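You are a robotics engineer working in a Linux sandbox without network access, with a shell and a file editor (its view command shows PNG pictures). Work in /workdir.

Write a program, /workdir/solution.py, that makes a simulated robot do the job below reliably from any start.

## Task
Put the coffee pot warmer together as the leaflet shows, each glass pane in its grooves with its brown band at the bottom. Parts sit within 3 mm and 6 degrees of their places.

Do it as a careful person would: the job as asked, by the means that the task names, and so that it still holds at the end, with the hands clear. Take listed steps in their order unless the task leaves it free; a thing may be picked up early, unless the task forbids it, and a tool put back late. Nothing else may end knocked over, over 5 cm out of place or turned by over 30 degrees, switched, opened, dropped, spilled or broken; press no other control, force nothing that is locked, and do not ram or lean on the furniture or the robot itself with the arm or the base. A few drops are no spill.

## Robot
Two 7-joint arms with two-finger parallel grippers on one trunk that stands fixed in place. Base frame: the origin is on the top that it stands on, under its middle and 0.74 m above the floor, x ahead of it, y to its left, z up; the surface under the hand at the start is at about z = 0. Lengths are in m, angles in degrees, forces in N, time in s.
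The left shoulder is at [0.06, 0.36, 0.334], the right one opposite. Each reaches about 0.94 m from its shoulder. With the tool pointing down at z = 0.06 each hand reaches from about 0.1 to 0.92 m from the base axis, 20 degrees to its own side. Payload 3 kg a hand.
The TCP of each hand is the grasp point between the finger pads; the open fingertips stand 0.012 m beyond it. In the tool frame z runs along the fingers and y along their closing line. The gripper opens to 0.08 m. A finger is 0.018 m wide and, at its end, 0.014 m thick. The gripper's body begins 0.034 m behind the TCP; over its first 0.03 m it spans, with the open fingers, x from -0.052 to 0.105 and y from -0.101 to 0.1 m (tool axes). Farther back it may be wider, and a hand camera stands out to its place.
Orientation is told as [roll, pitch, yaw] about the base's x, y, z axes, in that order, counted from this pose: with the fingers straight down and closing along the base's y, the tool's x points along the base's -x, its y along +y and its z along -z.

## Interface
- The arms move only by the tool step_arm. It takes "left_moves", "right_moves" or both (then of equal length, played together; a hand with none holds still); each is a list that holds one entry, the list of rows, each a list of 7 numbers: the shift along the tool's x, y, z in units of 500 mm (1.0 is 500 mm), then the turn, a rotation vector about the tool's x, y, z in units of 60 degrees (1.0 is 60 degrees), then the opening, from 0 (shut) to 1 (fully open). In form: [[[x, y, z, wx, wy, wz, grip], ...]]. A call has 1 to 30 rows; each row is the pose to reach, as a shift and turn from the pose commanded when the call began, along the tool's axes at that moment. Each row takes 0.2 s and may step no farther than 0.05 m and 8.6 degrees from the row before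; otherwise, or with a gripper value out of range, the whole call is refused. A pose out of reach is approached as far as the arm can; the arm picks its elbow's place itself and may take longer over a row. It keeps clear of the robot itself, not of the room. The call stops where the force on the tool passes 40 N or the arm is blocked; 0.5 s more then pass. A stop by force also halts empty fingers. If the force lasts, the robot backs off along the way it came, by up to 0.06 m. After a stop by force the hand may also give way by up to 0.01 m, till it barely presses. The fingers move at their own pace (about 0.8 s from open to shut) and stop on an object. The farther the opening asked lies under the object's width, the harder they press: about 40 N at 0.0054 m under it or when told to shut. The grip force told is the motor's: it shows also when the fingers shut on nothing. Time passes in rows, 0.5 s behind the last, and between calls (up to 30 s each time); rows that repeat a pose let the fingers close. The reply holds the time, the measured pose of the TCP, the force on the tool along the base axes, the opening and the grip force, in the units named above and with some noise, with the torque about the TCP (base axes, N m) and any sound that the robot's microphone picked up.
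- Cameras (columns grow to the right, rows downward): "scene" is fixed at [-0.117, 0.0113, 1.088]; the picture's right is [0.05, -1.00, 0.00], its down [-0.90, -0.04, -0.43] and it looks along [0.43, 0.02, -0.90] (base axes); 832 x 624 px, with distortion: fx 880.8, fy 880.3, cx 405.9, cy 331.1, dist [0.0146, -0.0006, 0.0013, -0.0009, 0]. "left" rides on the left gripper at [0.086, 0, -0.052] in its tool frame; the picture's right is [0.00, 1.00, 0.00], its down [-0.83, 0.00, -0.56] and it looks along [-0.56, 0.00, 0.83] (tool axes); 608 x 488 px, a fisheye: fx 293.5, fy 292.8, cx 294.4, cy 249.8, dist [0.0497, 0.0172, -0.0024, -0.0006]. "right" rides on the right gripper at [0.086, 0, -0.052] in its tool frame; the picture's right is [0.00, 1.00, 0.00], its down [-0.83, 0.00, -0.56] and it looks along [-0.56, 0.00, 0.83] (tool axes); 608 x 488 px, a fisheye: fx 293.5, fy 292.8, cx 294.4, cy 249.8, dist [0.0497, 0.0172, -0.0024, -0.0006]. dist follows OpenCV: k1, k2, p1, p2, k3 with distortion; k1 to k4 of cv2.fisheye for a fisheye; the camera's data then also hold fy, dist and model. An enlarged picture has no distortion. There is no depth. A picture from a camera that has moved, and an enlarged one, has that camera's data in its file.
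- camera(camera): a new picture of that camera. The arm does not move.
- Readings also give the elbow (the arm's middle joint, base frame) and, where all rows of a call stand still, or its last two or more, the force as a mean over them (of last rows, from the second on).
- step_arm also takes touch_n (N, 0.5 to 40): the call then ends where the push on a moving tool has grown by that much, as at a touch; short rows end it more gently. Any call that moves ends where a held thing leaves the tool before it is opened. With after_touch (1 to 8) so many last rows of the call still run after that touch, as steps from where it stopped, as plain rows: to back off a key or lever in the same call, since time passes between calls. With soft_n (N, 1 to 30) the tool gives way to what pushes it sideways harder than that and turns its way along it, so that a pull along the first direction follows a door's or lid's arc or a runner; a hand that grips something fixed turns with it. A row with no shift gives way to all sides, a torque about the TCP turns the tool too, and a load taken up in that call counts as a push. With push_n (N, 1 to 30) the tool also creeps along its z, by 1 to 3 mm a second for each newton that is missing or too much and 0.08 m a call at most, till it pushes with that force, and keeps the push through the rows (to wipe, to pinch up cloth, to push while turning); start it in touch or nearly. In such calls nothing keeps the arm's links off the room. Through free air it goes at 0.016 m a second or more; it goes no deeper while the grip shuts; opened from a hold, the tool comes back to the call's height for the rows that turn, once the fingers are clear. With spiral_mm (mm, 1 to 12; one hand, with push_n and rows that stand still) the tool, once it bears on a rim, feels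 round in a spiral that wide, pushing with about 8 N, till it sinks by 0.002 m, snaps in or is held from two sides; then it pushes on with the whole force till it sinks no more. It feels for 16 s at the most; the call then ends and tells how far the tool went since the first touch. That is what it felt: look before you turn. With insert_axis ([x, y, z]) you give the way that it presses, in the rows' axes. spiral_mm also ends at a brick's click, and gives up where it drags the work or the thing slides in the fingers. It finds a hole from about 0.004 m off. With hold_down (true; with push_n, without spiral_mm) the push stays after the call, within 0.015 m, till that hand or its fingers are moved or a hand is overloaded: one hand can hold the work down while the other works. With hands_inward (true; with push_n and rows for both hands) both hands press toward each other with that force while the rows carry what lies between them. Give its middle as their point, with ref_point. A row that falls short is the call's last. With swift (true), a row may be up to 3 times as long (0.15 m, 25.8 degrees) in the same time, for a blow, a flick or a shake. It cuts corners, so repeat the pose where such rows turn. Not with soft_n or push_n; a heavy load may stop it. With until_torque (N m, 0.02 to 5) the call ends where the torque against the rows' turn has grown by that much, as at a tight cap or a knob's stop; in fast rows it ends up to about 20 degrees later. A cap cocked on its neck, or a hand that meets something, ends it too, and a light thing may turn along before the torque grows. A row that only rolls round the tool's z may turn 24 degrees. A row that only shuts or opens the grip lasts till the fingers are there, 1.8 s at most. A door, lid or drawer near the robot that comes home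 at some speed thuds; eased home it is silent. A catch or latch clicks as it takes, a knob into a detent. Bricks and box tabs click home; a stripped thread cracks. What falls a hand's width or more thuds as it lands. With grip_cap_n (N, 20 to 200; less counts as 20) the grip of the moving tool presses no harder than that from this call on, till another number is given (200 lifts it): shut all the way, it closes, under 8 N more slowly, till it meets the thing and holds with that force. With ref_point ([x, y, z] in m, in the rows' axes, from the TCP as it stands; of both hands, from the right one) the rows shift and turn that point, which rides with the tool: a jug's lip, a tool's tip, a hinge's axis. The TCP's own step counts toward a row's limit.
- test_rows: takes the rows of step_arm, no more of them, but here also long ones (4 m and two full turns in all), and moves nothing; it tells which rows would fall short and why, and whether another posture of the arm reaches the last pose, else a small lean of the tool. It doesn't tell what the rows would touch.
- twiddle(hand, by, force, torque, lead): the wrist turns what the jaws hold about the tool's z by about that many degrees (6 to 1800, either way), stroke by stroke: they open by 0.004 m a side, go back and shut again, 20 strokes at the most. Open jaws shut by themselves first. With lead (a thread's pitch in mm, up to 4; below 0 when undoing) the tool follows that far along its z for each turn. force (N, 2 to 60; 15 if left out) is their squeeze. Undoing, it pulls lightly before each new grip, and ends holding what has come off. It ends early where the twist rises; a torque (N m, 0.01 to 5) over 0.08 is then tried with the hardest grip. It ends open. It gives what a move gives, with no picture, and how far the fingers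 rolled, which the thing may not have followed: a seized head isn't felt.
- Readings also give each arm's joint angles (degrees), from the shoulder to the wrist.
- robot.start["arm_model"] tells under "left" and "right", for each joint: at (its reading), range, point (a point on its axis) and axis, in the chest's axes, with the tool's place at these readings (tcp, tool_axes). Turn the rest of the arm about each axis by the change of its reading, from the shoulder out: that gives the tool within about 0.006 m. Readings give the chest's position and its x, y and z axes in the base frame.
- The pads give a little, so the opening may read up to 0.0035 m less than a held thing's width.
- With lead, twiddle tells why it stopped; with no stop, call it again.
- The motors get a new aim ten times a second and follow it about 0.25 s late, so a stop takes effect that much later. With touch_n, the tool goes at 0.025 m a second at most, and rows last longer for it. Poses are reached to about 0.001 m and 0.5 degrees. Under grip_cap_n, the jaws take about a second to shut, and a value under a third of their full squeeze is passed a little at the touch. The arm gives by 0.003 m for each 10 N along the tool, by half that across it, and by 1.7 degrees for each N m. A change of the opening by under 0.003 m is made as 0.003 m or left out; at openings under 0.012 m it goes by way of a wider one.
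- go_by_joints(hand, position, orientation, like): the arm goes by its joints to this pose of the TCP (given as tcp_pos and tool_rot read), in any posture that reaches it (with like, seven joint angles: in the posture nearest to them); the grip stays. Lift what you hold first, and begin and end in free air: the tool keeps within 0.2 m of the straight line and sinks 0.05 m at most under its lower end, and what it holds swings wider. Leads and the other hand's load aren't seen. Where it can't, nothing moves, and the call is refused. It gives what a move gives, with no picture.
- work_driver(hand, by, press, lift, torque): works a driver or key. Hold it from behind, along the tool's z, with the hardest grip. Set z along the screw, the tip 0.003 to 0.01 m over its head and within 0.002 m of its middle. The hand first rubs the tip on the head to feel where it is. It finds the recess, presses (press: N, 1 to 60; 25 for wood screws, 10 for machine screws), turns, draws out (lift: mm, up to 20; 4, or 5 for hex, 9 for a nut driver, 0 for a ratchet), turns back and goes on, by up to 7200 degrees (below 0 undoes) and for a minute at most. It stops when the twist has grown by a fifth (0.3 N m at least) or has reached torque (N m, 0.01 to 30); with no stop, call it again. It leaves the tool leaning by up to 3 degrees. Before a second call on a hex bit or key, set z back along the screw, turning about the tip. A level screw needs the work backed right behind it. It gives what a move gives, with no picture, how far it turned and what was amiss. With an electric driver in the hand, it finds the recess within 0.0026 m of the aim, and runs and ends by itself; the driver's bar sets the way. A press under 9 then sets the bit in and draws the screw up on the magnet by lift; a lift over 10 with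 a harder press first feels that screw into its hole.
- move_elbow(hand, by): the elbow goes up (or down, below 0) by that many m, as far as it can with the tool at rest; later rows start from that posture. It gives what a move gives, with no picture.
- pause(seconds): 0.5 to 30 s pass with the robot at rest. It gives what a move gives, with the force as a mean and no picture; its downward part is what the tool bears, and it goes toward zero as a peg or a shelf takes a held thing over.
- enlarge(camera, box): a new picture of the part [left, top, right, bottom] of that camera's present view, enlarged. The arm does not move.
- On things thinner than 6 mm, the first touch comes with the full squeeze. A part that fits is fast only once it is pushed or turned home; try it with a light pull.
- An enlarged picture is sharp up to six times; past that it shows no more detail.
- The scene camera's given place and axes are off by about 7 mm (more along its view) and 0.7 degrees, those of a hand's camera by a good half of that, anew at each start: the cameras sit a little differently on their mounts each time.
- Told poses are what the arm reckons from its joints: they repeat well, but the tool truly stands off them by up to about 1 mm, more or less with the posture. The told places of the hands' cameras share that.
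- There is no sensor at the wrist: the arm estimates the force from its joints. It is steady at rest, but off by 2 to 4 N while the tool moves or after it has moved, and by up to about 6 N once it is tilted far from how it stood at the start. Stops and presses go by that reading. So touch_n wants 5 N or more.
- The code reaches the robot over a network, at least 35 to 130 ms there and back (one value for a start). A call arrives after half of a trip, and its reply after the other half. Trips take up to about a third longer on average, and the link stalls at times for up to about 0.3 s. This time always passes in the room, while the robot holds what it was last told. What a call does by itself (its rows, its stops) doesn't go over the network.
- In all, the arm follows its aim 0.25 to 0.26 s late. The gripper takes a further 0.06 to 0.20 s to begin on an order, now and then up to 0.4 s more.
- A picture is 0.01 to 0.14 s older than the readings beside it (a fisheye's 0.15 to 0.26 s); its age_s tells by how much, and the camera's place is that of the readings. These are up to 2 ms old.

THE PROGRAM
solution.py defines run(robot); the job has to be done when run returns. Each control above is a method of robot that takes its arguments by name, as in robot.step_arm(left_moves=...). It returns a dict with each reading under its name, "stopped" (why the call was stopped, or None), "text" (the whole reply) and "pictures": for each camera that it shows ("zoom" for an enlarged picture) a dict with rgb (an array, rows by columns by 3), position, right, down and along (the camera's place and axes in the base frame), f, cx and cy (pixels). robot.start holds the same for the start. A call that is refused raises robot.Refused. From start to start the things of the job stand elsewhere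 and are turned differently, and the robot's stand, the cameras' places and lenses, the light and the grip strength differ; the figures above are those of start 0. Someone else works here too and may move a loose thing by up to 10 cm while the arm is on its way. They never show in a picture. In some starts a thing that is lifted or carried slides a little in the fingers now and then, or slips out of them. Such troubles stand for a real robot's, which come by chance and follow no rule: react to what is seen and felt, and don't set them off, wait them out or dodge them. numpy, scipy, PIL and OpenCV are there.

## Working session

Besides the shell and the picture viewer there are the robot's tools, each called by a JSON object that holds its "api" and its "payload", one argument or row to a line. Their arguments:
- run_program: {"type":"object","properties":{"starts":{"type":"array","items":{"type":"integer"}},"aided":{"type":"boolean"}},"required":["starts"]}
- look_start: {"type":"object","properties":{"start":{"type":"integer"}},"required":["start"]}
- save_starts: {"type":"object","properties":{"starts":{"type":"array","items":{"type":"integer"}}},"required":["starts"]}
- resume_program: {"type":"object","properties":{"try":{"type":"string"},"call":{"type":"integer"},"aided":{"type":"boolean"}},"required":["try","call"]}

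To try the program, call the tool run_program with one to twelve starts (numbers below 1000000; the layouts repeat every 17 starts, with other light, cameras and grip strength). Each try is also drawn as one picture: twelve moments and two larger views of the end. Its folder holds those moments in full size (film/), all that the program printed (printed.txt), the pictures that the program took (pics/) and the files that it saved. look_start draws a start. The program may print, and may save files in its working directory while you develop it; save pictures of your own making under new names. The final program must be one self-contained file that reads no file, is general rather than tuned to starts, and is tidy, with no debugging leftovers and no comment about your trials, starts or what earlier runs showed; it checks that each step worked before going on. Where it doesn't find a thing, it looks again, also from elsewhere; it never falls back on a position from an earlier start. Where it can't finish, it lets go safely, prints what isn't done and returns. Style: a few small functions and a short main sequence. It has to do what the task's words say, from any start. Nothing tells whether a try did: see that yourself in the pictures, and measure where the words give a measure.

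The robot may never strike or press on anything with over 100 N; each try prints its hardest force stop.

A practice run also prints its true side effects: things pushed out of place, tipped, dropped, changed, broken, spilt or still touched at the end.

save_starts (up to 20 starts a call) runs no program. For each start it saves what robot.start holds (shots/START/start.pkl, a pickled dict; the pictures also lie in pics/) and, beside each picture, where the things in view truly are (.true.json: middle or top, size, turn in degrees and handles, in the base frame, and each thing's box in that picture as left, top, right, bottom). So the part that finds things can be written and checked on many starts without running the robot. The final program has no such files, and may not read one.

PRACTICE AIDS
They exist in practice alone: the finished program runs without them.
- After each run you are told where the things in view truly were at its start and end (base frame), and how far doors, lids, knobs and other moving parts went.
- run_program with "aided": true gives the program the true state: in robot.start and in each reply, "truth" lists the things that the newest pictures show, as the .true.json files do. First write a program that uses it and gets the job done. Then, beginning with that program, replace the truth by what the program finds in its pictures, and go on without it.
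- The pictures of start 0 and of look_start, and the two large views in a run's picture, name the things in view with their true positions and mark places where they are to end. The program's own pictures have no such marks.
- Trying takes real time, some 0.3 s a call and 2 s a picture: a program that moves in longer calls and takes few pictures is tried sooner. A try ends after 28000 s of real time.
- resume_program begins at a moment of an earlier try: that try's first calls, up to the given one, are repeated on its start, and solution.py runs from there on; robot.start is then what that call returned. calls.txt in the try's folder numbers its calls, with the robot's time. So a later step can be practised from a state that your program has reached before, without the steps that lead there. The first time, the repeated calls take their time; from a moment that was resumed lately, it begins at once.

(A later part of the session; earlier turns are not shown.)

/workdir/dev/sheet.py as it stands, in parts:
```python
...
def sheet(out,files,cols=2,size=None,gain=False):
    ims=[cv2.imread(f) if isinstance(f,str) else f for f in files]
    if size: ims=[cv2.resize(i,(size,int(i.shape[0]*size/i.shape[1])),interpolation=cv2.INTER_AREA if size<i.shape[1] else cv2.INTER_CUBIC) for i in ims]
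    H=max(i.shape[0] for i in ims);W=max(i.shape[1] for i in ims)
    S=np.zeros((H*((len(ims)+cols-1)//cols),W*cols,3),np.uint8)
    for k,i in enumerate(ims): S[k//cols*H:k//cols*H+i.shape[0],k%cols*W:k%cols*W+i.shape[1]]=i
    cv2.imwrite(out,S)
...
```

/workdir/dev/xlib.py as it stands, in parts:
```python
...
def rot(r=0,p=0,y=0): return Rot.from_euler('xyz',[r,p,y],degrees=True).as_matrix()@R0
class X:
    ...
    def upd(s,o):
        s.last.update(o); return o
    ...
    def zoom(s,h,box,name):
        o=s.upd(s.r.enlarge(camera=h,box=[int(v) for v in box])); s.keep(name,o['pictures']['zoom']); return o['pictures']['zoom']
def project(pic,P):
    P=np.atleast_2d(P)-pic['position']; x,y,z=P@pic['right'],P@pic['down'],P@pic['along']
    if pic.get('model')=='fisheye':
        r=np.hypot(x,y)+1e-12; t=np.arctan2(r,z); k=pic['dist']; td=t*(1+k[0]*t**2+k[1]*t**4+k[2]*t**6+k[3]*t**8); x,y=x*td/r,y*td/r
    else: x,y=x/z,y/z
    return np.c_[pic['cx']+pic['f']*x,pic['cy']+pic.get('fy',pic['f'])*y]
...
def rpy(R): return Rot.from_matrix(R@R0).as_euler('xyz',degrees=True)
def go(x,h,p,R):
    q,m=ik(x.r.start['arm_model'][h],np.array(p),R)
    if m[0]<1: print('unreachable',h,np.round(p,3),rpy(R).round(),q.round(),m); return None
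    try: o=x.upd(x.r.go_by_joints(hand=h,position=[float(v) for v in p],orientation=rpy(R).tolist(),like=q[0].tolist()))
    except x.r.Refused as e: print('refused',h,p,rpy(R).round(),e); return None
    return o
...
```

```bash
cd /workdir && cat dev/geo.py && cat solution.py && ls runs/004_start17 runs/002_start0 runs/003_start0
```

```text
import numpy as np, cv2, pickle
from scipy.spatial.transform import Rotation as Rot
from scipy.optimize import least_squares
def pose(p=(0,0,0),R=np.eye(3)):
    T=np.eye(4);T[:3,:3]=R;T[:3,3]=p;return T
def twist(d): return pose(d[:3],Rot.from_rotvec(d[3:]).as_matrix())
def flat(x,y,yaw,z=0): return twist(np.array([x,y,z,0,0,np.radians(yaw)]))
def apply(T,P): return P@T[:3,:3].T+T[:3,3]
class V:
    def __init__(s,f):
        d=pickle.load(open(f,'rb'));p=d['pic'];s.last=d['last'];s.name=f
        u,_,vt=np.linalg.svd(np.c_[p['right'],p['down'],p['along']])
        s.T=pose(p['position'],u@vt);s.f=p['f'];s.c=np.array([p['cx'],p['cy']]);s.rgb=p['rgb'];s.img=cv2.GaussianBlur(p['rgb'].astype(np.float32),(0,0),.7)
    def proj(s,P,T):
        Q=apply(np.linalg.inv(T),P);return Q[:,:2]/Q[:,2:]*s.f+s.c
def seg(a,b,n): 
    a,b=np.array(a,float),np.array(b,float);t=(np.arange(n)+.5)[:,None]/n
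    return np.c_[a+(b-a)*t,np.tile((b-a)/np.linalg.norm(b-a),(n,1))]
def ring(x,y,r,z,n):
    a=np.arange(n)*2*np.pi/n;return np.c_[x+r*np.cos(a),y+r*np.sin(a),np.full(n,z),-np.sin(a),np.cos(a),0*a]
def loop(pts,z,ns): return np.vstack([seg([*pts[i],z],[*pts[(i+1)%len(pts)],z],ns[i%len(ns)]) for i in range(len(pts))])
def rect(a,b): return [(a,b),(-a,b),(-a,-b),(a,-b)]
def mirror(E): return np.vstack([E*[i,j,1,i,j,1] for i in(1,-1) for j in(1,-1)])
def mirrorb(B): return [np.sort(np.array(b,float)*[i,j,1],0) for b in B for i in(1,-1) for j in(1,-1)]
def hidden(P,eye,boxes,shrink=.15):
    B=np.array(boxes,float);d=eye-P;d=np.where(abs(d)<1e-9,1e-9,d)
    a=(B[None,:,0]+shrink-P[:,None])/d[:,None];b=(B[None,:,1]-shrink-P[:,None])/d[:,None]
    t0=np.minimum(a,b).max(2);t1=np.maximum(a,b).min(2)
    return ((t1>np.maximum(t0,0))&(t0<1)).any(1)
def offsets(v,uv,n,sig):
    reach=int(2.5*sig+2);st=np.arange(-reach,reach+1);t=n[:,::-1]*[1,-1]
    g=sum(cv2.remap(v.img,*(uv[:,None]+st[:,None]*n[:,None]+k*t[:,None]).astype(np.float32).transpose(2,0,1),cv2.INTER_CUBIC) for k in(-1.5,0,1.5))/3
    d=np.linalg.norm(g[:,2:]-g[:,:-2],axis=2);m=d[:,1:-1];pk=(m>=d[:,2:])&(m>d[:,:-2])
    sub=st[2:-2]+.5*(d[:,2:]-d[:,:-2])/np.maximum(2*m-d[:,2:]-d[:,:-2],1e-6)
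    sc=pk*m**2/(m**2+14**2)*np.exp(-.5*(np.where(pk,sub,0)/sig)**2);k=sc.argmax(1);i=np.arange(len(k))
    return np.where(pk[i,k],sub[i,k],0),sc[i,k]
def bundle(model,g0,free,views,T0,C0,fitC=True,sigs=(10,6,4,3,2,1.5,1.2,1),viewsig=(.3,.0005),out=None,objdof=(0,1,2,3,4,5),quiet=False):
    """units mm"""
    g=dict(g0);nv=len(views)
    def unpack(x):
        gg=dict(g);gg.update(zip(free,x[:len(free)]));y=x[len(free):]
        return gg,T0@twist(y[:6]),[mm(v.T)@C0@twist(y[6:12])@twist(y[12+6*k:18+6*k]) for k,v in enumerate(views)]
    mm=lambda T:pose(T[:3,3]*1000,T[:3,:3])
    x=np.r_[[g[k] for k in free],np.zeros(12+6*nv)]
    pri=np.r_[[3.]*len(free),[5,5,5 if fitC else 1,.01,.01,.05],[5,5,5,.02,.02,.02] if fitC else [1e-3]*3+[1e-6]*3,np.tile([viewsig[0]]*3+[viewsig[1]]*3,nv)];x0=x.copy()
    for sig in sigs:
        gg,T,Cs=unpack(x);E,B=model(gg);obs=[]
        for v,C in zip(views,Cs):
            P=apply(T,E[:,:3]);uv=v.proj(P,C);t=v.proj(P+E[:,3:]@T[:3,:3].T*.1,C)-uv;t/=np.linalg.norm(t,axis=1)[:,None];n=t[:,::-1]*[1,-1]
            eye=apply(np.linalg.inv(T),C[:3,3]);ok=(uv>5).all(1)&(uv<602).all(1)&~(B(E[:,:3],eye) if callable(B) else hidden(E[:,:3],eye,B))
            o,w=offsets(v,uv[ok],n[ok],sig);obs.append((ok,uv[ok]+o[:,None]*n[ok],n[ok],w))
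        def res(x):
            gg,T,Cs=unpack(x);P=apply(T,model(gg)[0][:,:3])
            return np.concatenate([((v.proj(P[ok],C)-q)*n).sum(1)*np.sqrt(w)/sig for v,C,(ok,q,n,w) in zip(views,Cs,obs)]+[(x-x0)/pri])
        x=least_squares(res,x,x_scale=pri,max_nfev=3).x
    gg,T,Cs=unpack(x);y=x[len(free):]
    if not quiet:
        print({k:round(float(gg[k]),2) for k in free});print('obj',T[:3,3].round(2),Rot.from_matrix(T[:3,:3]).as_euler('xyz',degrees=True).round(2),'mount',y[6:9].round(2),np.degrees(y[9:12]).round(3))
        print('view dev mm',np.abs(y[12:].reshape(-1,6)[:,:3]).max().round(2),'deg',np.degrees(np.abs(y[12:].reshape(-1,6)[:,3:]).max()).round(3),'support',[round(float(o[3].mean()),2) for o in obs])
    ims=[]
    for v,C,(ok,q,n,w) in zip(views,Cs,obs):
        im=cv2.resize(v.rgb[...,::-1],None,fx=2,fy=2,interpolation=cv2.INTER_CUBIC);uv=v.proj(apply(T,model(gg)[0][ok,:3]),C)
        for p,ww in zip(uv,w): cv2.circle(im,(int((p[0]*2+.5)*16),int((p[1]*2+.5)*16)),20,(0,255,0) if ww>.4 else (0,0,255),-1,cv2.LINE_AA,4)
        ims.append(im)
    return gg,T,C0@twist(y[6:12]),ims
def base_model(g):
    a,b,s,w,d=g['ox'],g['oy'],g['s'],g['gw']/2,g['gd'];cx,cy=a-g['gc'],b-g['gc'];ix,iy=a-s,b-s
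    o=[(a,b),(ix,b),(ix,cy+w),(ix+d,cy+w),(ix+d,cy-w),(ix,cy-w),(ix,iy),(cx-w,iy),(cx-w,iy+d),(cx+w,iy+d),(cx+w,iy),(a,iy)]
    post=np.vstack([loop(o,g['zt'],[6,2,2,2,2,2,2,2,2,2,2,6]),loop(o,g['zp'],[4,1,1,1,1,1,1,1,1,1,1,4])]+[seg([*o[i],g['zp']],[*o[i],g['zt']],12) for i in(0,1,2,5,6,7,10,11)]+[ring(g['px'],g['py'],g['pr'],g['zpeg'],8)])
    E=np.vstack([mirror(post),loop(rect(g['L'],g['W']),g['zp'],[30,24]),loop(rect(g['L0'],g['W0']),0,[30,24]),ring(0,0,g['rr'],g['zp'],40)])
    B=mirrorb([[(ix,cy+w,0),(a,b,g['zt'])],[(cx+w,iy,0),(a,b,g['zt'])],[(ix+d,iy+d,0),(a,b,g['zt'])],[(ix,iy,0),(cx-w,cy-w,g['zt'])],[(g['px']-3,g['py']-3,0),(g['px']+3,g['py']+3,g['zpeg']-2)]])+[[(-g['L'],-g['W'],0),(g['L'],g['W'],g['zp'])]]
    return E,B
import numpy as np, cv2, pickle, time
from scipy.spatial.transform import Rotation as Rot
R0=np.diag([-1.,1,-1])
def rot(r=0,p=0,y=0): return Rot.from_euler('xyz',[r,p,y],degrees=True).as_matrix()@R0
class X:
    def __init__(s,robot):
        s.r=robot; s.last=dict(robot.start); s.grip={'left':1.,'right':1.}; s.n=0
    def upd(s,o):
        s.last.update(o); return o
    def pose(s,h): return np.array(s.last[h+'_tcp_pos']),rot(*s.last[h+'_tool_rot'])
    def move(s,h,p,R=None,grip=None,step=.04,astep=7,**kw):
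        p0,Ra=s.pose(h); R=Ra if R is None else R
        if grip is not None: s.grip[h]=grip
        d=Ra.T@(np.array(p)-p0); w=Rot.from_matrix(Ra.T@R).as_rotvec(degrees=True)
        n=int(max(1,np.ceil(np.linalg.norm(d)/step),np.ceil(np.linalg.norm(w)/astep)))
        m=min(n,30)
        rows=[[*(d*k/n/.5),*(w*k/n/60),s.grip[h]] for k in range(1,m+1)]
        o=s.upd(s.r.step_arm(**{h+'_moves':[[[float(v) for v in r] for r in rows]]},**kw))
        if n>30 and not o['stopped']: return s.move(h,p,R,None,step,astep,**kw)
        return o
    def keep(s,name,pic,extra=None):
        cv2.imwrite(name+'.png',pic['rgb'][...,::-1])
        pickle.dump({'pic':pic,'last':{k:v for k,v in s.last.items() if k not in('pictures',)}},open(name+'.pkl','wb'))
    def cam(s,h,name):
        o=s.upd(s.r.camera(camera=h)); s.keep(name,o['pictures'][h]); return o['pictures'][h]
    def zoom(s,h,box,name):
        o=s.upd(s.r.enlarge(camera=h,box=[int(v) for v in box])); s.keep(name,o['pictures']['zoom']); return o['pictures']['zoom']
def project(pic,P):
    P=np.atleast_2d(P)-pic['position']; x,y,z=P@pic['right'],P@pic['down'],P@pic['along']
    if pic.get('model')=='fisheye':
        r=np.hypot(x,y)+1e-12; t=np.arctan2(r,z); k=pic['dist']; td=t*(1+k[0]*t**2+k[1]*t**4+k[2]*t**6+k[3]*t**8); x,y=x*td/r,y*td/r
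    else: x,y=x/z,y/z
    return np.c_[pic['cx']+pic['f']*x,pic['cy']+pic.get('fy',pic['f'])*y]
CAM=np.array([.086,0,-.052]); LOOK=np.array([-.5625,0,.8268])
def viewpose(target,dist,pitch,yaw):
    R=rot(0,pitch,yaw); return np.array(target)-R@LOOK*dist-R@CAM,R
def fk(model,q):
    q=np.atleast_2d(q); n=len(q); R=np.tile(np.eye(3),(n,1,1)); t=np.zeros((n,3)); pts=[];axs=[]
    for j in range(7):
        a=np.array(model['axis'][j]);p=np.array(model['point'][j])+[0,0,.334]
        pts.append(R@p+t);axs.append(R@a)
        Q=Rot.from_rotvec(np.outer(q[:,j]-model['at'][j],a),degrees=True).as_matrix()
        t=t+np.einsum('nij,nj->ni',R,p-Q@p);R=R@Q
    return R@(np.array(model['tcp'])+[0,0,.334])+t,R@np.array(model['tool_axes']).T,np.stack(pts,1),np.stack(axs,1)
def ik(model,p,R):
    p=np.atleast_2d(p);R=R.reshape(-1,3,3);n=len(p)
    sh=np.array(model['point'][0]);az=np.degrees(np.arctan2(p[:,1]-sh[1],p[:,0]-sh[0]))
    q=np.tile([0,10,0,125,0,45,0.],(n,1));q[:,0]=az*model['axis'][0][2]
    lo,hi=np.array(model['range']).T;free=[0,1,3,4,5,6]
    for it in range(25):
        P,Q,pts,axs=fk(model,q)
        e=np.c_[p-P,.3*Rot.from_matrix(R@Q.transpose(0,2,1)).as_rotvec()]
        J=np.concatenate([np.cross(axs,P[:,None]-pts),.3*axs],2)[:,free]
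        d=np.linalg.solve(J@J.transpose(0,2,1)+1e-4*np.eye(6),J@e[...,None])[...,0]
        q[:,free]+=np.clip(np.degrees(d),-30,30)
    q[:,6]=(q[:,6]+225)%360-225
    return q,np.where(np.linalg.norm(e,axis=1)<1e-3,np.minimum(q-lo,hi-q).min(1),-99)
def rpy(R): return Rot.from_matrix(R@R0).as_euler('xyz',degrees=True)
def go(x,h,p,R):
    q,m=ik(x.r.start['arm_model'][h],np.array(p),R)
    if m[0]<1: print('unreachable',h,np.round(p,3),rpy(R).round(),q.round(),m); return None
    try: o=x.upd(x.r.go_by_joints(hand=h,position=[float(v) for v in p],orientation=rpy(R).tolist(),like=q[0].tolist()))
    except x.r.Refused as e: print('refused',h,p,rpy(R).round(),e); return None
    return o
def box_for(pic,c,half):
    d=np.array(c)-pic['position']; dist=np.linalg.norm(d); u,v=project(pic,c)[0]; r=half/dist*293
    return [max(u-r,0),max(v-r,0),min(u+r,608),min(v+r,488)]
def run(robot):
    x=X(robot);h='right'
    go(x,'left',[.2,.68,.4],rot(0,0,66))
    Rt=rot(0,0,90);tgt=np.array([.315,-.03,.16]);go(x,h,tgt,Rt)
    def show(n):
        p,R=x.pose(h);print(n,((p-tgt)*1000).round(1),Rot.from_matrix(R@Rt.T).as_rotvec(degrees=True).round(1),x.last[h+'_contact_force'],x.last['time'])
    def rel(dp,dw=(0,0,0),n=1,**kw):
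        nonlocal tgt,Rt
        dp=np.array(dp)/1000;dw=np.array(dw,float)
        o=x.upd(robot.step_arm(right_moves=[[[*(Rt.T@dp/.5*k/n),*(Rt.T@dw/60*k/n),x.grip[h]] for k in range(1,n+1)]],**kw));tgt=tgt+dp;Rt=Rot.from_rotvec(dw,degrees=True).as_matrix()@Rt
        return o
    show('go')
    for d in(0,.1,.2,.3,.45,.7,1.5):
        for k in range(3): rel([0,0,-d]);show(f'z{d}')
    for d in(.05,.1,.2,.4):
        for k in(1,-1): rel([0,0,0],[0,0,d*k]);show(f'w{d}')
    for k in range(3): rel([0,0,-8],n=4,touch_n=6);show('touch')
    rel([0,0,0],n=3,push_n=5);show('push');print(x.last['text'][-200:],x.last['stopped'])
    x.grip[h]=0.;rel([0,0,0],n=5);show('shut')
    go(x,h,[.315,-.03,.15],rot(0,0,90))
    x.move(h,[.315,-.03,.035],rot(0,0,90));o=x.move(h,[.315,-.03,.01],touch_n=5,step=.002);print('recess',o['stopped'],o['right_tcp_pos'],o['right_contact_force'])
    o=x.upd(robot.pause(seconds=1));print(o['right_tcp_pos'],o['right_contact_force'])
    x.move(h,[.315,-.03,.04],rot(0,0,90));x.move(h,[.315,.01,.04],rot(0,0,90));o=x.move(h,[.315,.01,.01],touch_n=5,step=.002);print('plate',o['stopped'],o['right_tcp_pos'],o['right_contact_force'])
    o=x.upd(robot.pause(seconds=1));print(o['right_tcp_pos'],o['right_contact_force'])
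    x.move(h,[.315,.01,.15]);x.move(h,[.235,-.03,.15],rot(0,0,0));x.move(h,[.235,-.03,.017])
    print(x.last['stopped'],x.last['right_tcp_pos'])
    for f in(6,12,20):
        o=x.move(h,[.252,-.03,.017],touch_n=f,step=.002);print('side',f,o['stopped'],o['right_tcp_pos'],o['right_contact_force'])
        x.move(h,[.235,-.03,.017])
    x.move(h,[.235,-.03,.15],grip=.5)
    a=np.radians(-48);c=np.array([.422,-.301,0])+.0455*np.array([-np.sin(a),np.cos(a),0])
    go(x,h,c+[0,0,.12],rot(0,0,-48));x.move(h,c+[0,0,.0145],rot(0,0,-48),step=.02)
    o=x.upd(robot.pause(seconds=1));print(o['right_contact_force'],o['right_torque'])
    x.move(h,c+[0,0,.0145],grip=0.);o=x.upd(robot.pause(seconds=1));print(o['right_gripper_width'],o['right_grasp_force'],o['right_contact_force'])
    x.move(h,c+[0,0,.1],rot(0,0,-48),step=.02);o=x.upd(robot.pause(seconds=1));print(o['right_gripper_width'],o['right_grasp_force'],o['right_contact_force'],o['right_torque'],o['right_tool_rot'])
    x.cam(h,'frameheld');print([t for t in x.last['truth'] if 'frame' in t['name']])
runs/002_start0:
base_obl.pkl
base_obl.png
base_obl_z.pkl
base_obl_z.png
base_top.pkl
base_top.png
base_top_z.pkl
base_top_z.png
calls.txt
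chimney.pkl
chimney.png
chimney_z.pkl
chimney_z.png
cup.pkl
cup.png
cup_z.pkl
cup_z.png
film
film.png
frame_obl.pkl
frame_obl.png
frame_obl_z.pkl
frame_obl_z.png
frame_top.pkl
frame_top.png
frame_top_z.pkl
frame_top_z.png
leaf.pkl
leaf.png
leaf00.pkl
leaf00.png
leaf01.pkl
leaf01.png
leaf10.pkl
leaf10.png
leaf11.pkl
leaf11.png
longbar.pkl
longbar.png
longbar_z.pkl
longbar_z.png
panes.pkl
panes.png
panes_top.pkl
panes_top.png
panes_top_z.pkl
panes_top_z.png
panes_z.pkl
panes_z.png
pics
post.pkl
post.png
post_top.pkl
post_top.png
post_top_z.pkl
post_top_z.png
post_z.pkl
post_z.png
printed.txt
shortbar.pkl
shortbar.png
solution.py
tealight.pkl
tealight.png
tealight_z.pkl
tealight_z.png

runs/003_start0:
barstand1.pkl
barstand1.png
base_left0.pkl
base_left0.png
base_left1.pkl
base_left1.png
base_left2.pkl
base_left2.png
base_left3.pkl
base_left3.png
base_left4.pkl
base_left4.png
base_left5.pkl
base_left5.png
base_left7.pkl
base_left7.png
base_left8.pkl
base_left8.png
base_right0.pkl
base_right0.png
base_right1.pkl
base_right1.png
base_right2.pkl
base_right2.png
base_right3.pkl
base_right3.png
base_right4.pkl
base_right4.png
base_right5.pkl
base_right5.png
base_right7.pkl
base_right7.png
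base_right8.pkl
base_right8.png
calls.txt
chimney1.pkl
chimney1.png
cup1.pkl
cup1.png
film
film.png
fing_left0.pkl
fing_left0.png
fing_left100.pkl
fing_left100.png
fing_left15.pkl
fing_left15.png
fing_left50.pkl
fing_left50.png
fing_right0.pkl
fing_right0.png
fing_right100.pkl
fing_right100.png
fing_right15.pkl
fing_right15.png
fing_right50.pkl
fing_right50.png
frame0.pkl
frame0.png
frame1.pkl
frame1.png
frame2.pkl
frame2.png
frame3.pkl
frame3.png
hand0.pkl
hand0.png
leaf4.pkl
leaf4.png
longbar1.pkl
longbar1.png
panes0.pkl
panes0.png
panes1.pkl
panes1.png
panes2.pkl
panes2.png
panes3.pkl
panes3.png
pics
pole0.pkl
pole0.png
pole1.pkl
pole1.png
printed.txt
shortbar1.pkl
shortbar1.png
solution.py
tealight0.pkl
tealight0.png
tealight1.pkl
tealight1.png

runs/004_start17:
cal_left0.pkl
cal_left0.png
cal_left1.pkl
cal_left1.png
cal_left2.pkl
cal_left2.png
cal_right0.pkl
cal_right0.png
cal_right1.pkl
cal_right1.png
cal_right2.pkl
cal_right2.png
calls.txt
film
film.png
fing_left0.pkl
fing_left0.png
fing_left100.pkl
fing_left100.png
fing_right0.pkl
fing_right0.png
fing_right100.pkl
fing_right100.png
pics
printed.txt
solution.py
survey0.pkl
survey0.png
survey1.pkl
survey1.png
survey2.pkl
survey2.png
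survey3.pkl
survey3.png
truth0.pkl
```

```bash
cd /workdir && cat dev/sheet.py && python -c "
import sys; sys.path.insert(0,'dev')
from sheet import sheet
sheet('tmp/a.png',['runs/004_start17/survey%d.png'%i for i in range(4)]+['runs/004_start17/cal_right%d.png'%i for i in range(2)],3,600)
sheet('tmp/b.png',['runs/003_start0/%s.png'%i for i in 'panes0 panes1 frame0 frame1 longbar1 shortbar1 cup1 tealight1 chimney1 fing_right0 fing_right15 hand0'.split()],4,480)
"
```

```text
import sys,cv2,numpy as np
def sheet(out,files,cols=2,size=None,gain=False):
    ims=[cv2.imread(f) if isinstance(f,str) else f for f in files]
    if size: ims=[cv2.resize(i,(size,int(i.shape[0]*size/i.shape[1])),interpolation=cv2.INTER_AREA if size<i.shape[1] else cv2.INTER_CUBIC) for i in ims]
    H=max(i.shape[0] for i in ims);W=max(i.shape[1] for i in ims)
    S=np.zeros((H*((len(ims)+cols-1)//cols),W*cols,3),np.uint8)
    for k,i in enumerate(ims): S[k//cols*H:k//cols*H+i.shape[0],k%cols*W:k%cols*W+i.shape[1]]=i
    cv2.imwrite(out,S)
if __name__=='__main__': sheet(sys.argv[1],sys.argv[3:],int(sys.argv[2]))
```

View /workdir/tmp/a.png

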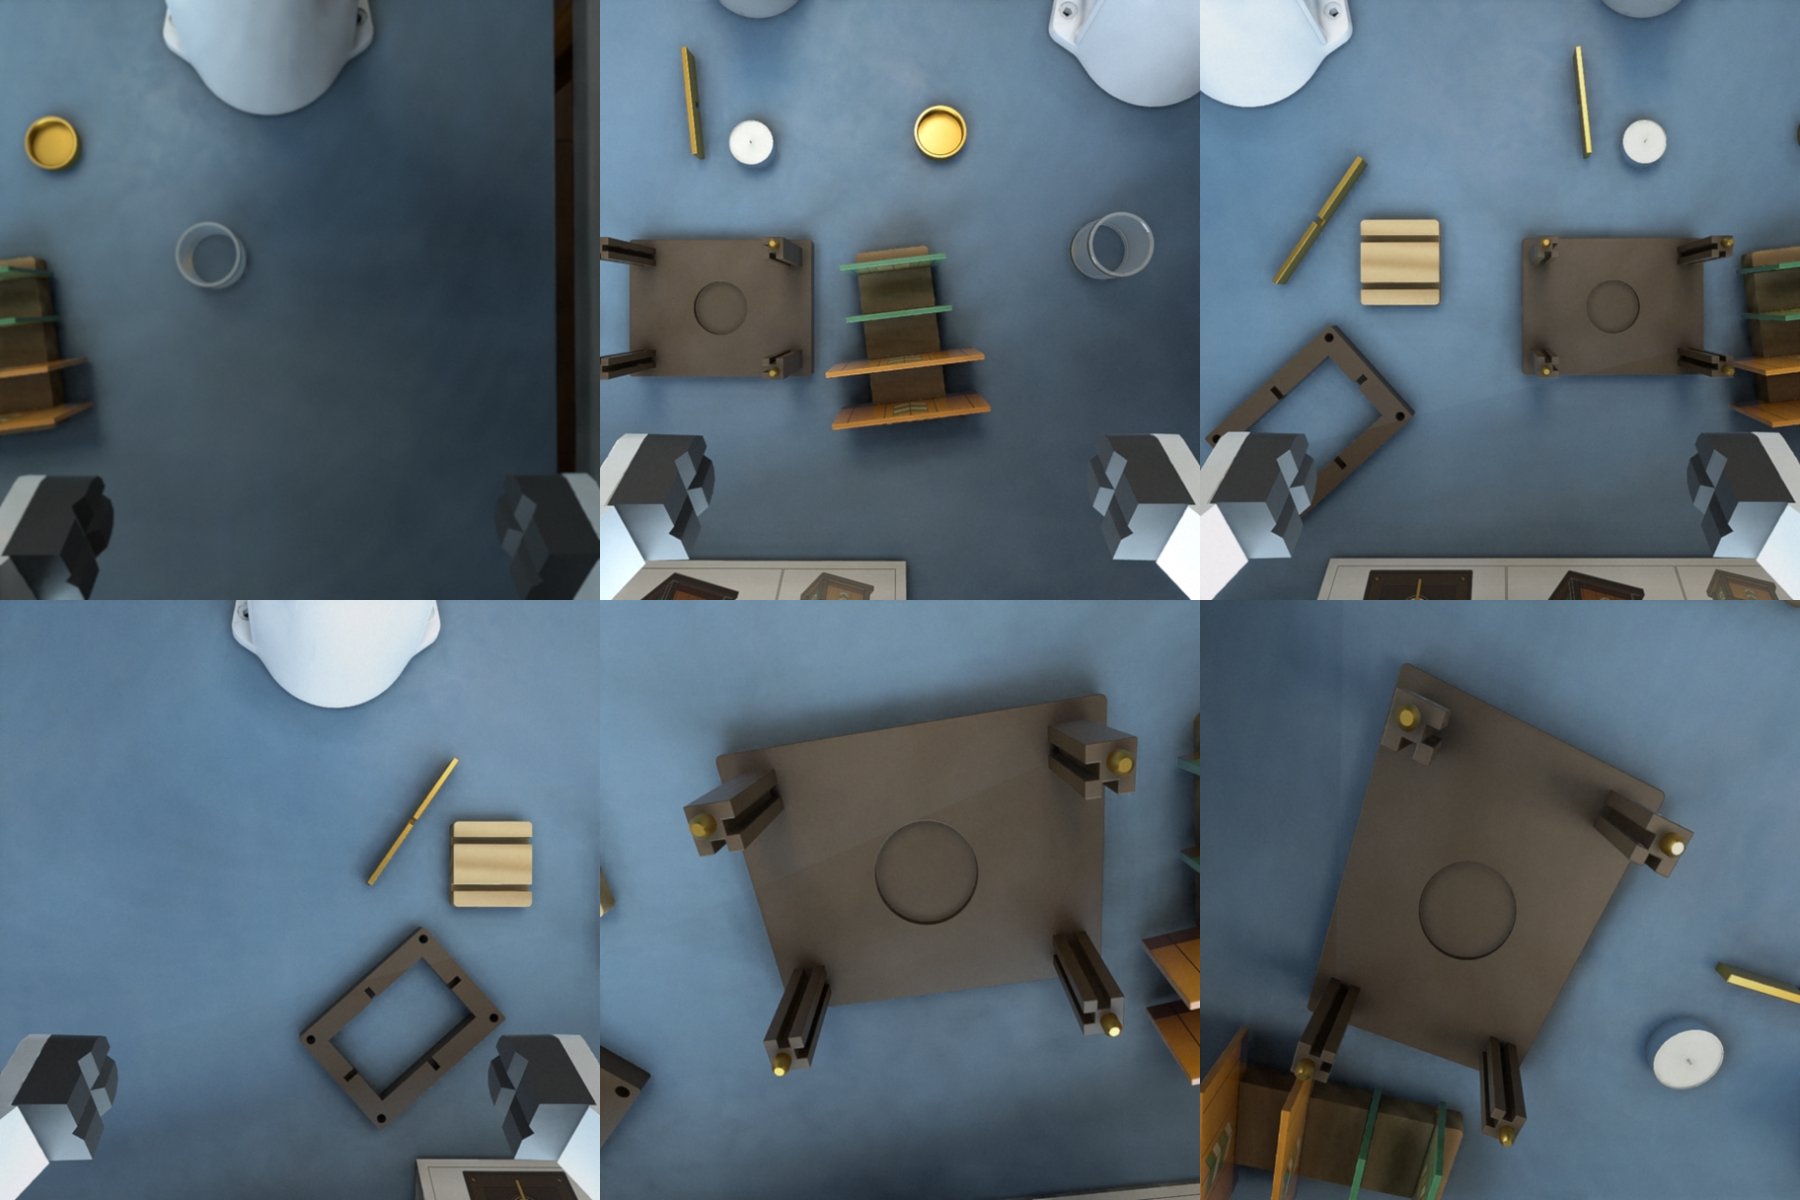

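View /workdir/tmp/b.png

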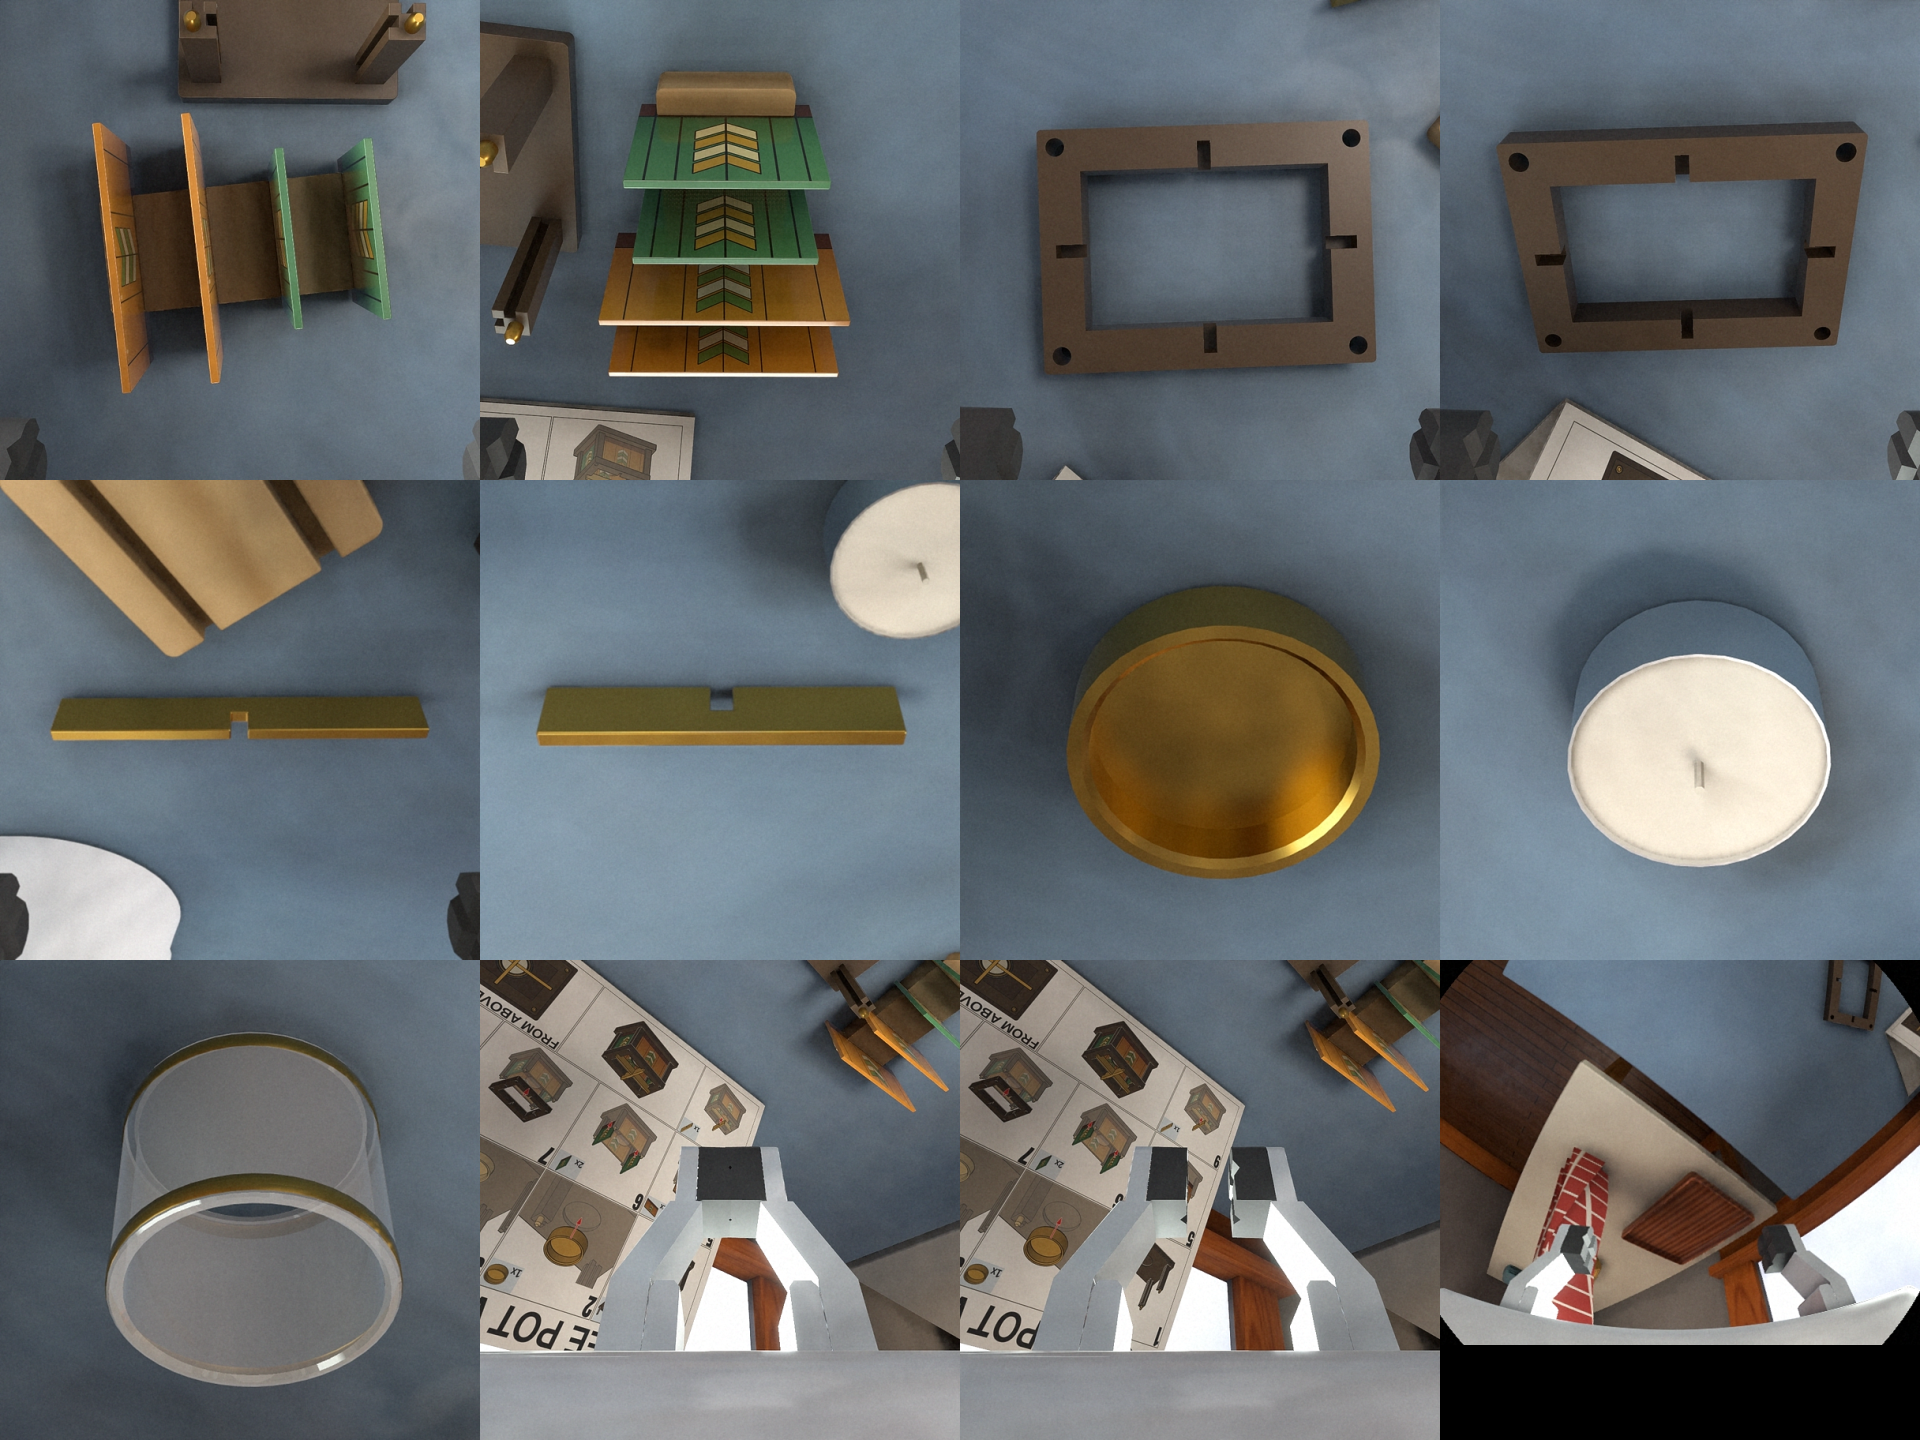

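View /workdir/start0/pics/000_scene.png

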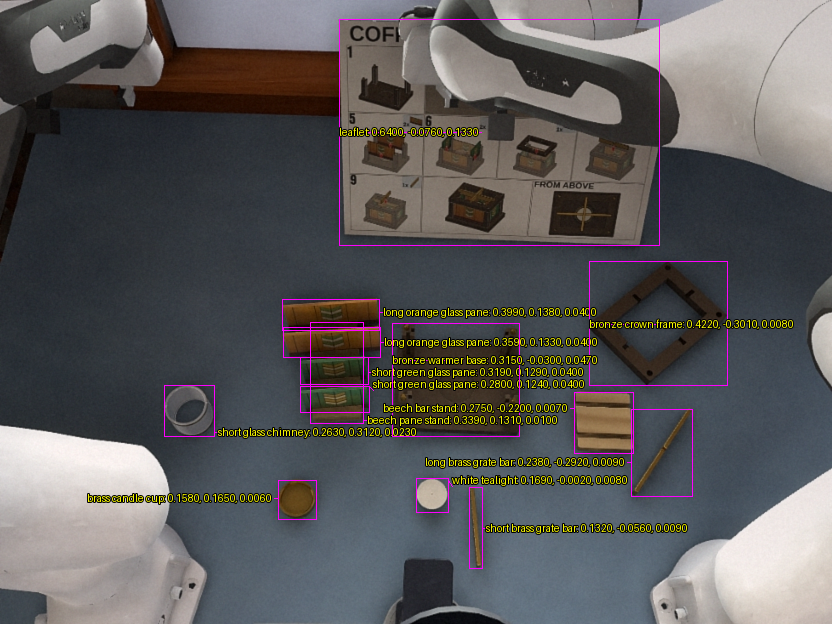

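```bash
cd /workdir && cat > tmp/run_tail.py <<'EOF'
def run(robot):
    x=X(robot);h='right'
    go(x,'left',[.2,.68,.4],rot(0,0,66))
    sc=robot.start['pictures']['scene'];r,d,a=[np.array(sc[k]) for k in('right','down','along')];c=np.array(sc['position'])
    p=c+a*.75+np.array([.15,0,0])
    def ortho(M):
        u,_,v=np.linalg.svd(M);return u@v
    k=0
    for z in(-r,-d):
      for name,y in(('side',a),('side',-a),('front',np.cross(z,-a)),('back',np.cross(z,a))):
        R=ortho(np.c_[np.cross(y,z),y,z])
        try: x.upd(robot.go_by_joints(hand=h,position=p.tolist(),orientation=rpy(R).tolist()))
        except robot.Refused as e: print(name,'refused');continue
        u,v=project(sc,p-z*.07)[0]
        x.zoom('scene',[max(u-210,0),max(v-210,0),min(u+210,832),min(v+210,624)],f'h{k}');print(k,name,x.last['right_tcp_pos']);k+=1
      if k>=3: break
EOF
cat dev/xlib.py tmp/run_tail.py > solution.py
python - <<'EOF'
import pickle,glob
for s in range(17):
    d=pickle.load(open(f'/workdir/runs/00{4 if s<9 else 5}_start{17+s}/truth0.pkl','rb'))
    t=d['last']['truth'] if 'last' in d else d
    if s==0: print(t[0])
    print(s,[(x['name'].split()[0][:2]+x['name'].split()[-1][:3],x.get('tilt_deg',x.get('tilt'))) for x in t if x.get('tilt_deg',x.get('tilt'))])
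EOF
```

```text
{'name': 'brass candle cup', 'centre': [0.158, 0.165, 0.006], 'size': [0.046, 0.046, 0.012], 'yaw': -113.0, 'tilt': 0, 'foot_top_z': [0.0, 0.013]}
0 []
1 []
2 []
3 []
4 []
5 []
6 []
7 []
8 []
9 []
10 []
11 []
12 []
13 []
14 []
15 []
16 []
```

{"api": "run_program", "payload": {
  "starts": [0],
  "aided": true
}}

```text
start 0: the program ran to its end; ended at 18 s after 9 calls; force stops 0; side effects: none; picture: runs/007_start0/film.png
truly, at the start (base frame, m): brass candle cup middle [0.158, 0.165, 0.006], turned -113.0 degrees; white tealight middle [0.169, -0.002, 0.008], turned 174.0 degrees; short glass chimney middle [0.263, 0.312, 0.023], turned -156.0 degrees; short green glass pane middle [0.28, 0.124, 0.04], turned -83.0 degrees; short green glass pane middle [0.319, 0.129, 0.04], turned -83.0 degrees; long orange glass pane middle [0.359, 0.133, 0.04], turned -83.0 degrees; long orange glass pane middle [0.399, 0.138, 0.04], turned -83.0 degrees; bronze crown frame middle [0.422, -0.301, 0.008], turned -48.0 degrees; long brass grate bar middle [0.238, -0.292, 0.009], turned -35.0 degrees; short brass grate bar middle [0.132, -0.056, 0.009], turned -174.0 degrees; leaflet middle [0.64, -0.076, 0.133], turned -90.0 degrees; bronze warmer base middle [0.315, -0.03, 0.047], turned -90.0 degrees; beech pane stand middle [0.339, 0.131, 0.01], turned -83.0 degrees; beech bar stand middle [0.275, -0.22, 0.007], turned -90.0 degrees
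truly, at the end (base frame, m): brass candle cup middle [0.158, 0.165, 0.006], turned -113.0 degrees; white tealight middle [0.169, -0.002, 0.008], turned 174.0 degrees; short glass chimney middle [0.263, 0.312, 0.023], turned -156.0 degrees; short green glass pane middle [0.28, 0.124, 0.04], turned -83.0 degrees; short green glass pane middle [0.319, 0.129, 0.04], turned -83.0 degrees; long orange glass pane middle [0.359, 0.133, 0.04], turned -83.0 degrees; long orange glass pane middle [0.399, 0.138, 0.04], turned -83.0 degrees; bronze crown frame middle [0.422, -0.301, 0.008], turned -48.0 degrees; long brass grate bar middle [0.238, -0.292, 0.009], turned -35.0 degrees; short brass grate bar middle [0.132, -0.056, 0.009], turned -174.0 degrees; bronze warmer base middle [0.315, -0.03, 0.047], turned -90.0 degrees; beech pane stand middle [0.339, 0.131, 0.01], turned -83.0 degrees; leaflet middle [0.64, -0.076, 0.133], turned -90.0 degrees
0 side [0.3529, 0.0266, 0.4099]
1 side [0.3527, 0.0267, 0.4097]
2 front [0.3524, 0.0261, 0.4097]
3 back [0.3526, 0.0264, 0.4095]
```

```bash
cd /workdir && cat > tmp/h.py <<'EOF'
import sys;sys.path.insert(0,'dev')
from xlib import *
from sheet import sheet
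ims=[]
for k in range(4):
    d=pickle.load(open(f'runs/007_start0/h{k}.pkl','rb'));p=d['pic'];l=d['last'];im=p['rgb'][...,::-1].copy()
    t=np.array(l['right_tcp_pos']);R=rot(*l['right_tool_rot'])
    ax=0 if k<2 else 1
    for a in range(-100,101,50):
        P=np.zeros((2,3));P[:,ax]=a;P[:,2]=[12,-250];uv=project(p,t+P/1000@R.T).astype(int);cv2.line(im,tuple(uv[0]),tuple(uv[1]),(0,255,0),1);cv2.putText(im,str(a),tuple(uv[0]),0,.4,(0,0,255))
    for z in(12,-34,-64,-100,-150,-200):
        P=np.zeros((2,3));P[:,ax]=[-100,100];P[:,2]=z;uv=project(p,t+P/1000@R.T).astype(int);cv2.line(im,tuple(uv[0]),tuple(uv[1]),(0,255,0),1);cv2.putText(im,str(z),tuple(uv[0]),0,.4,(255,0,0))
    ims.append(im)
sheet('tmp/a.png',ims,2,800)
EOF
python tmp/h.py
```

```text
(no output)
```

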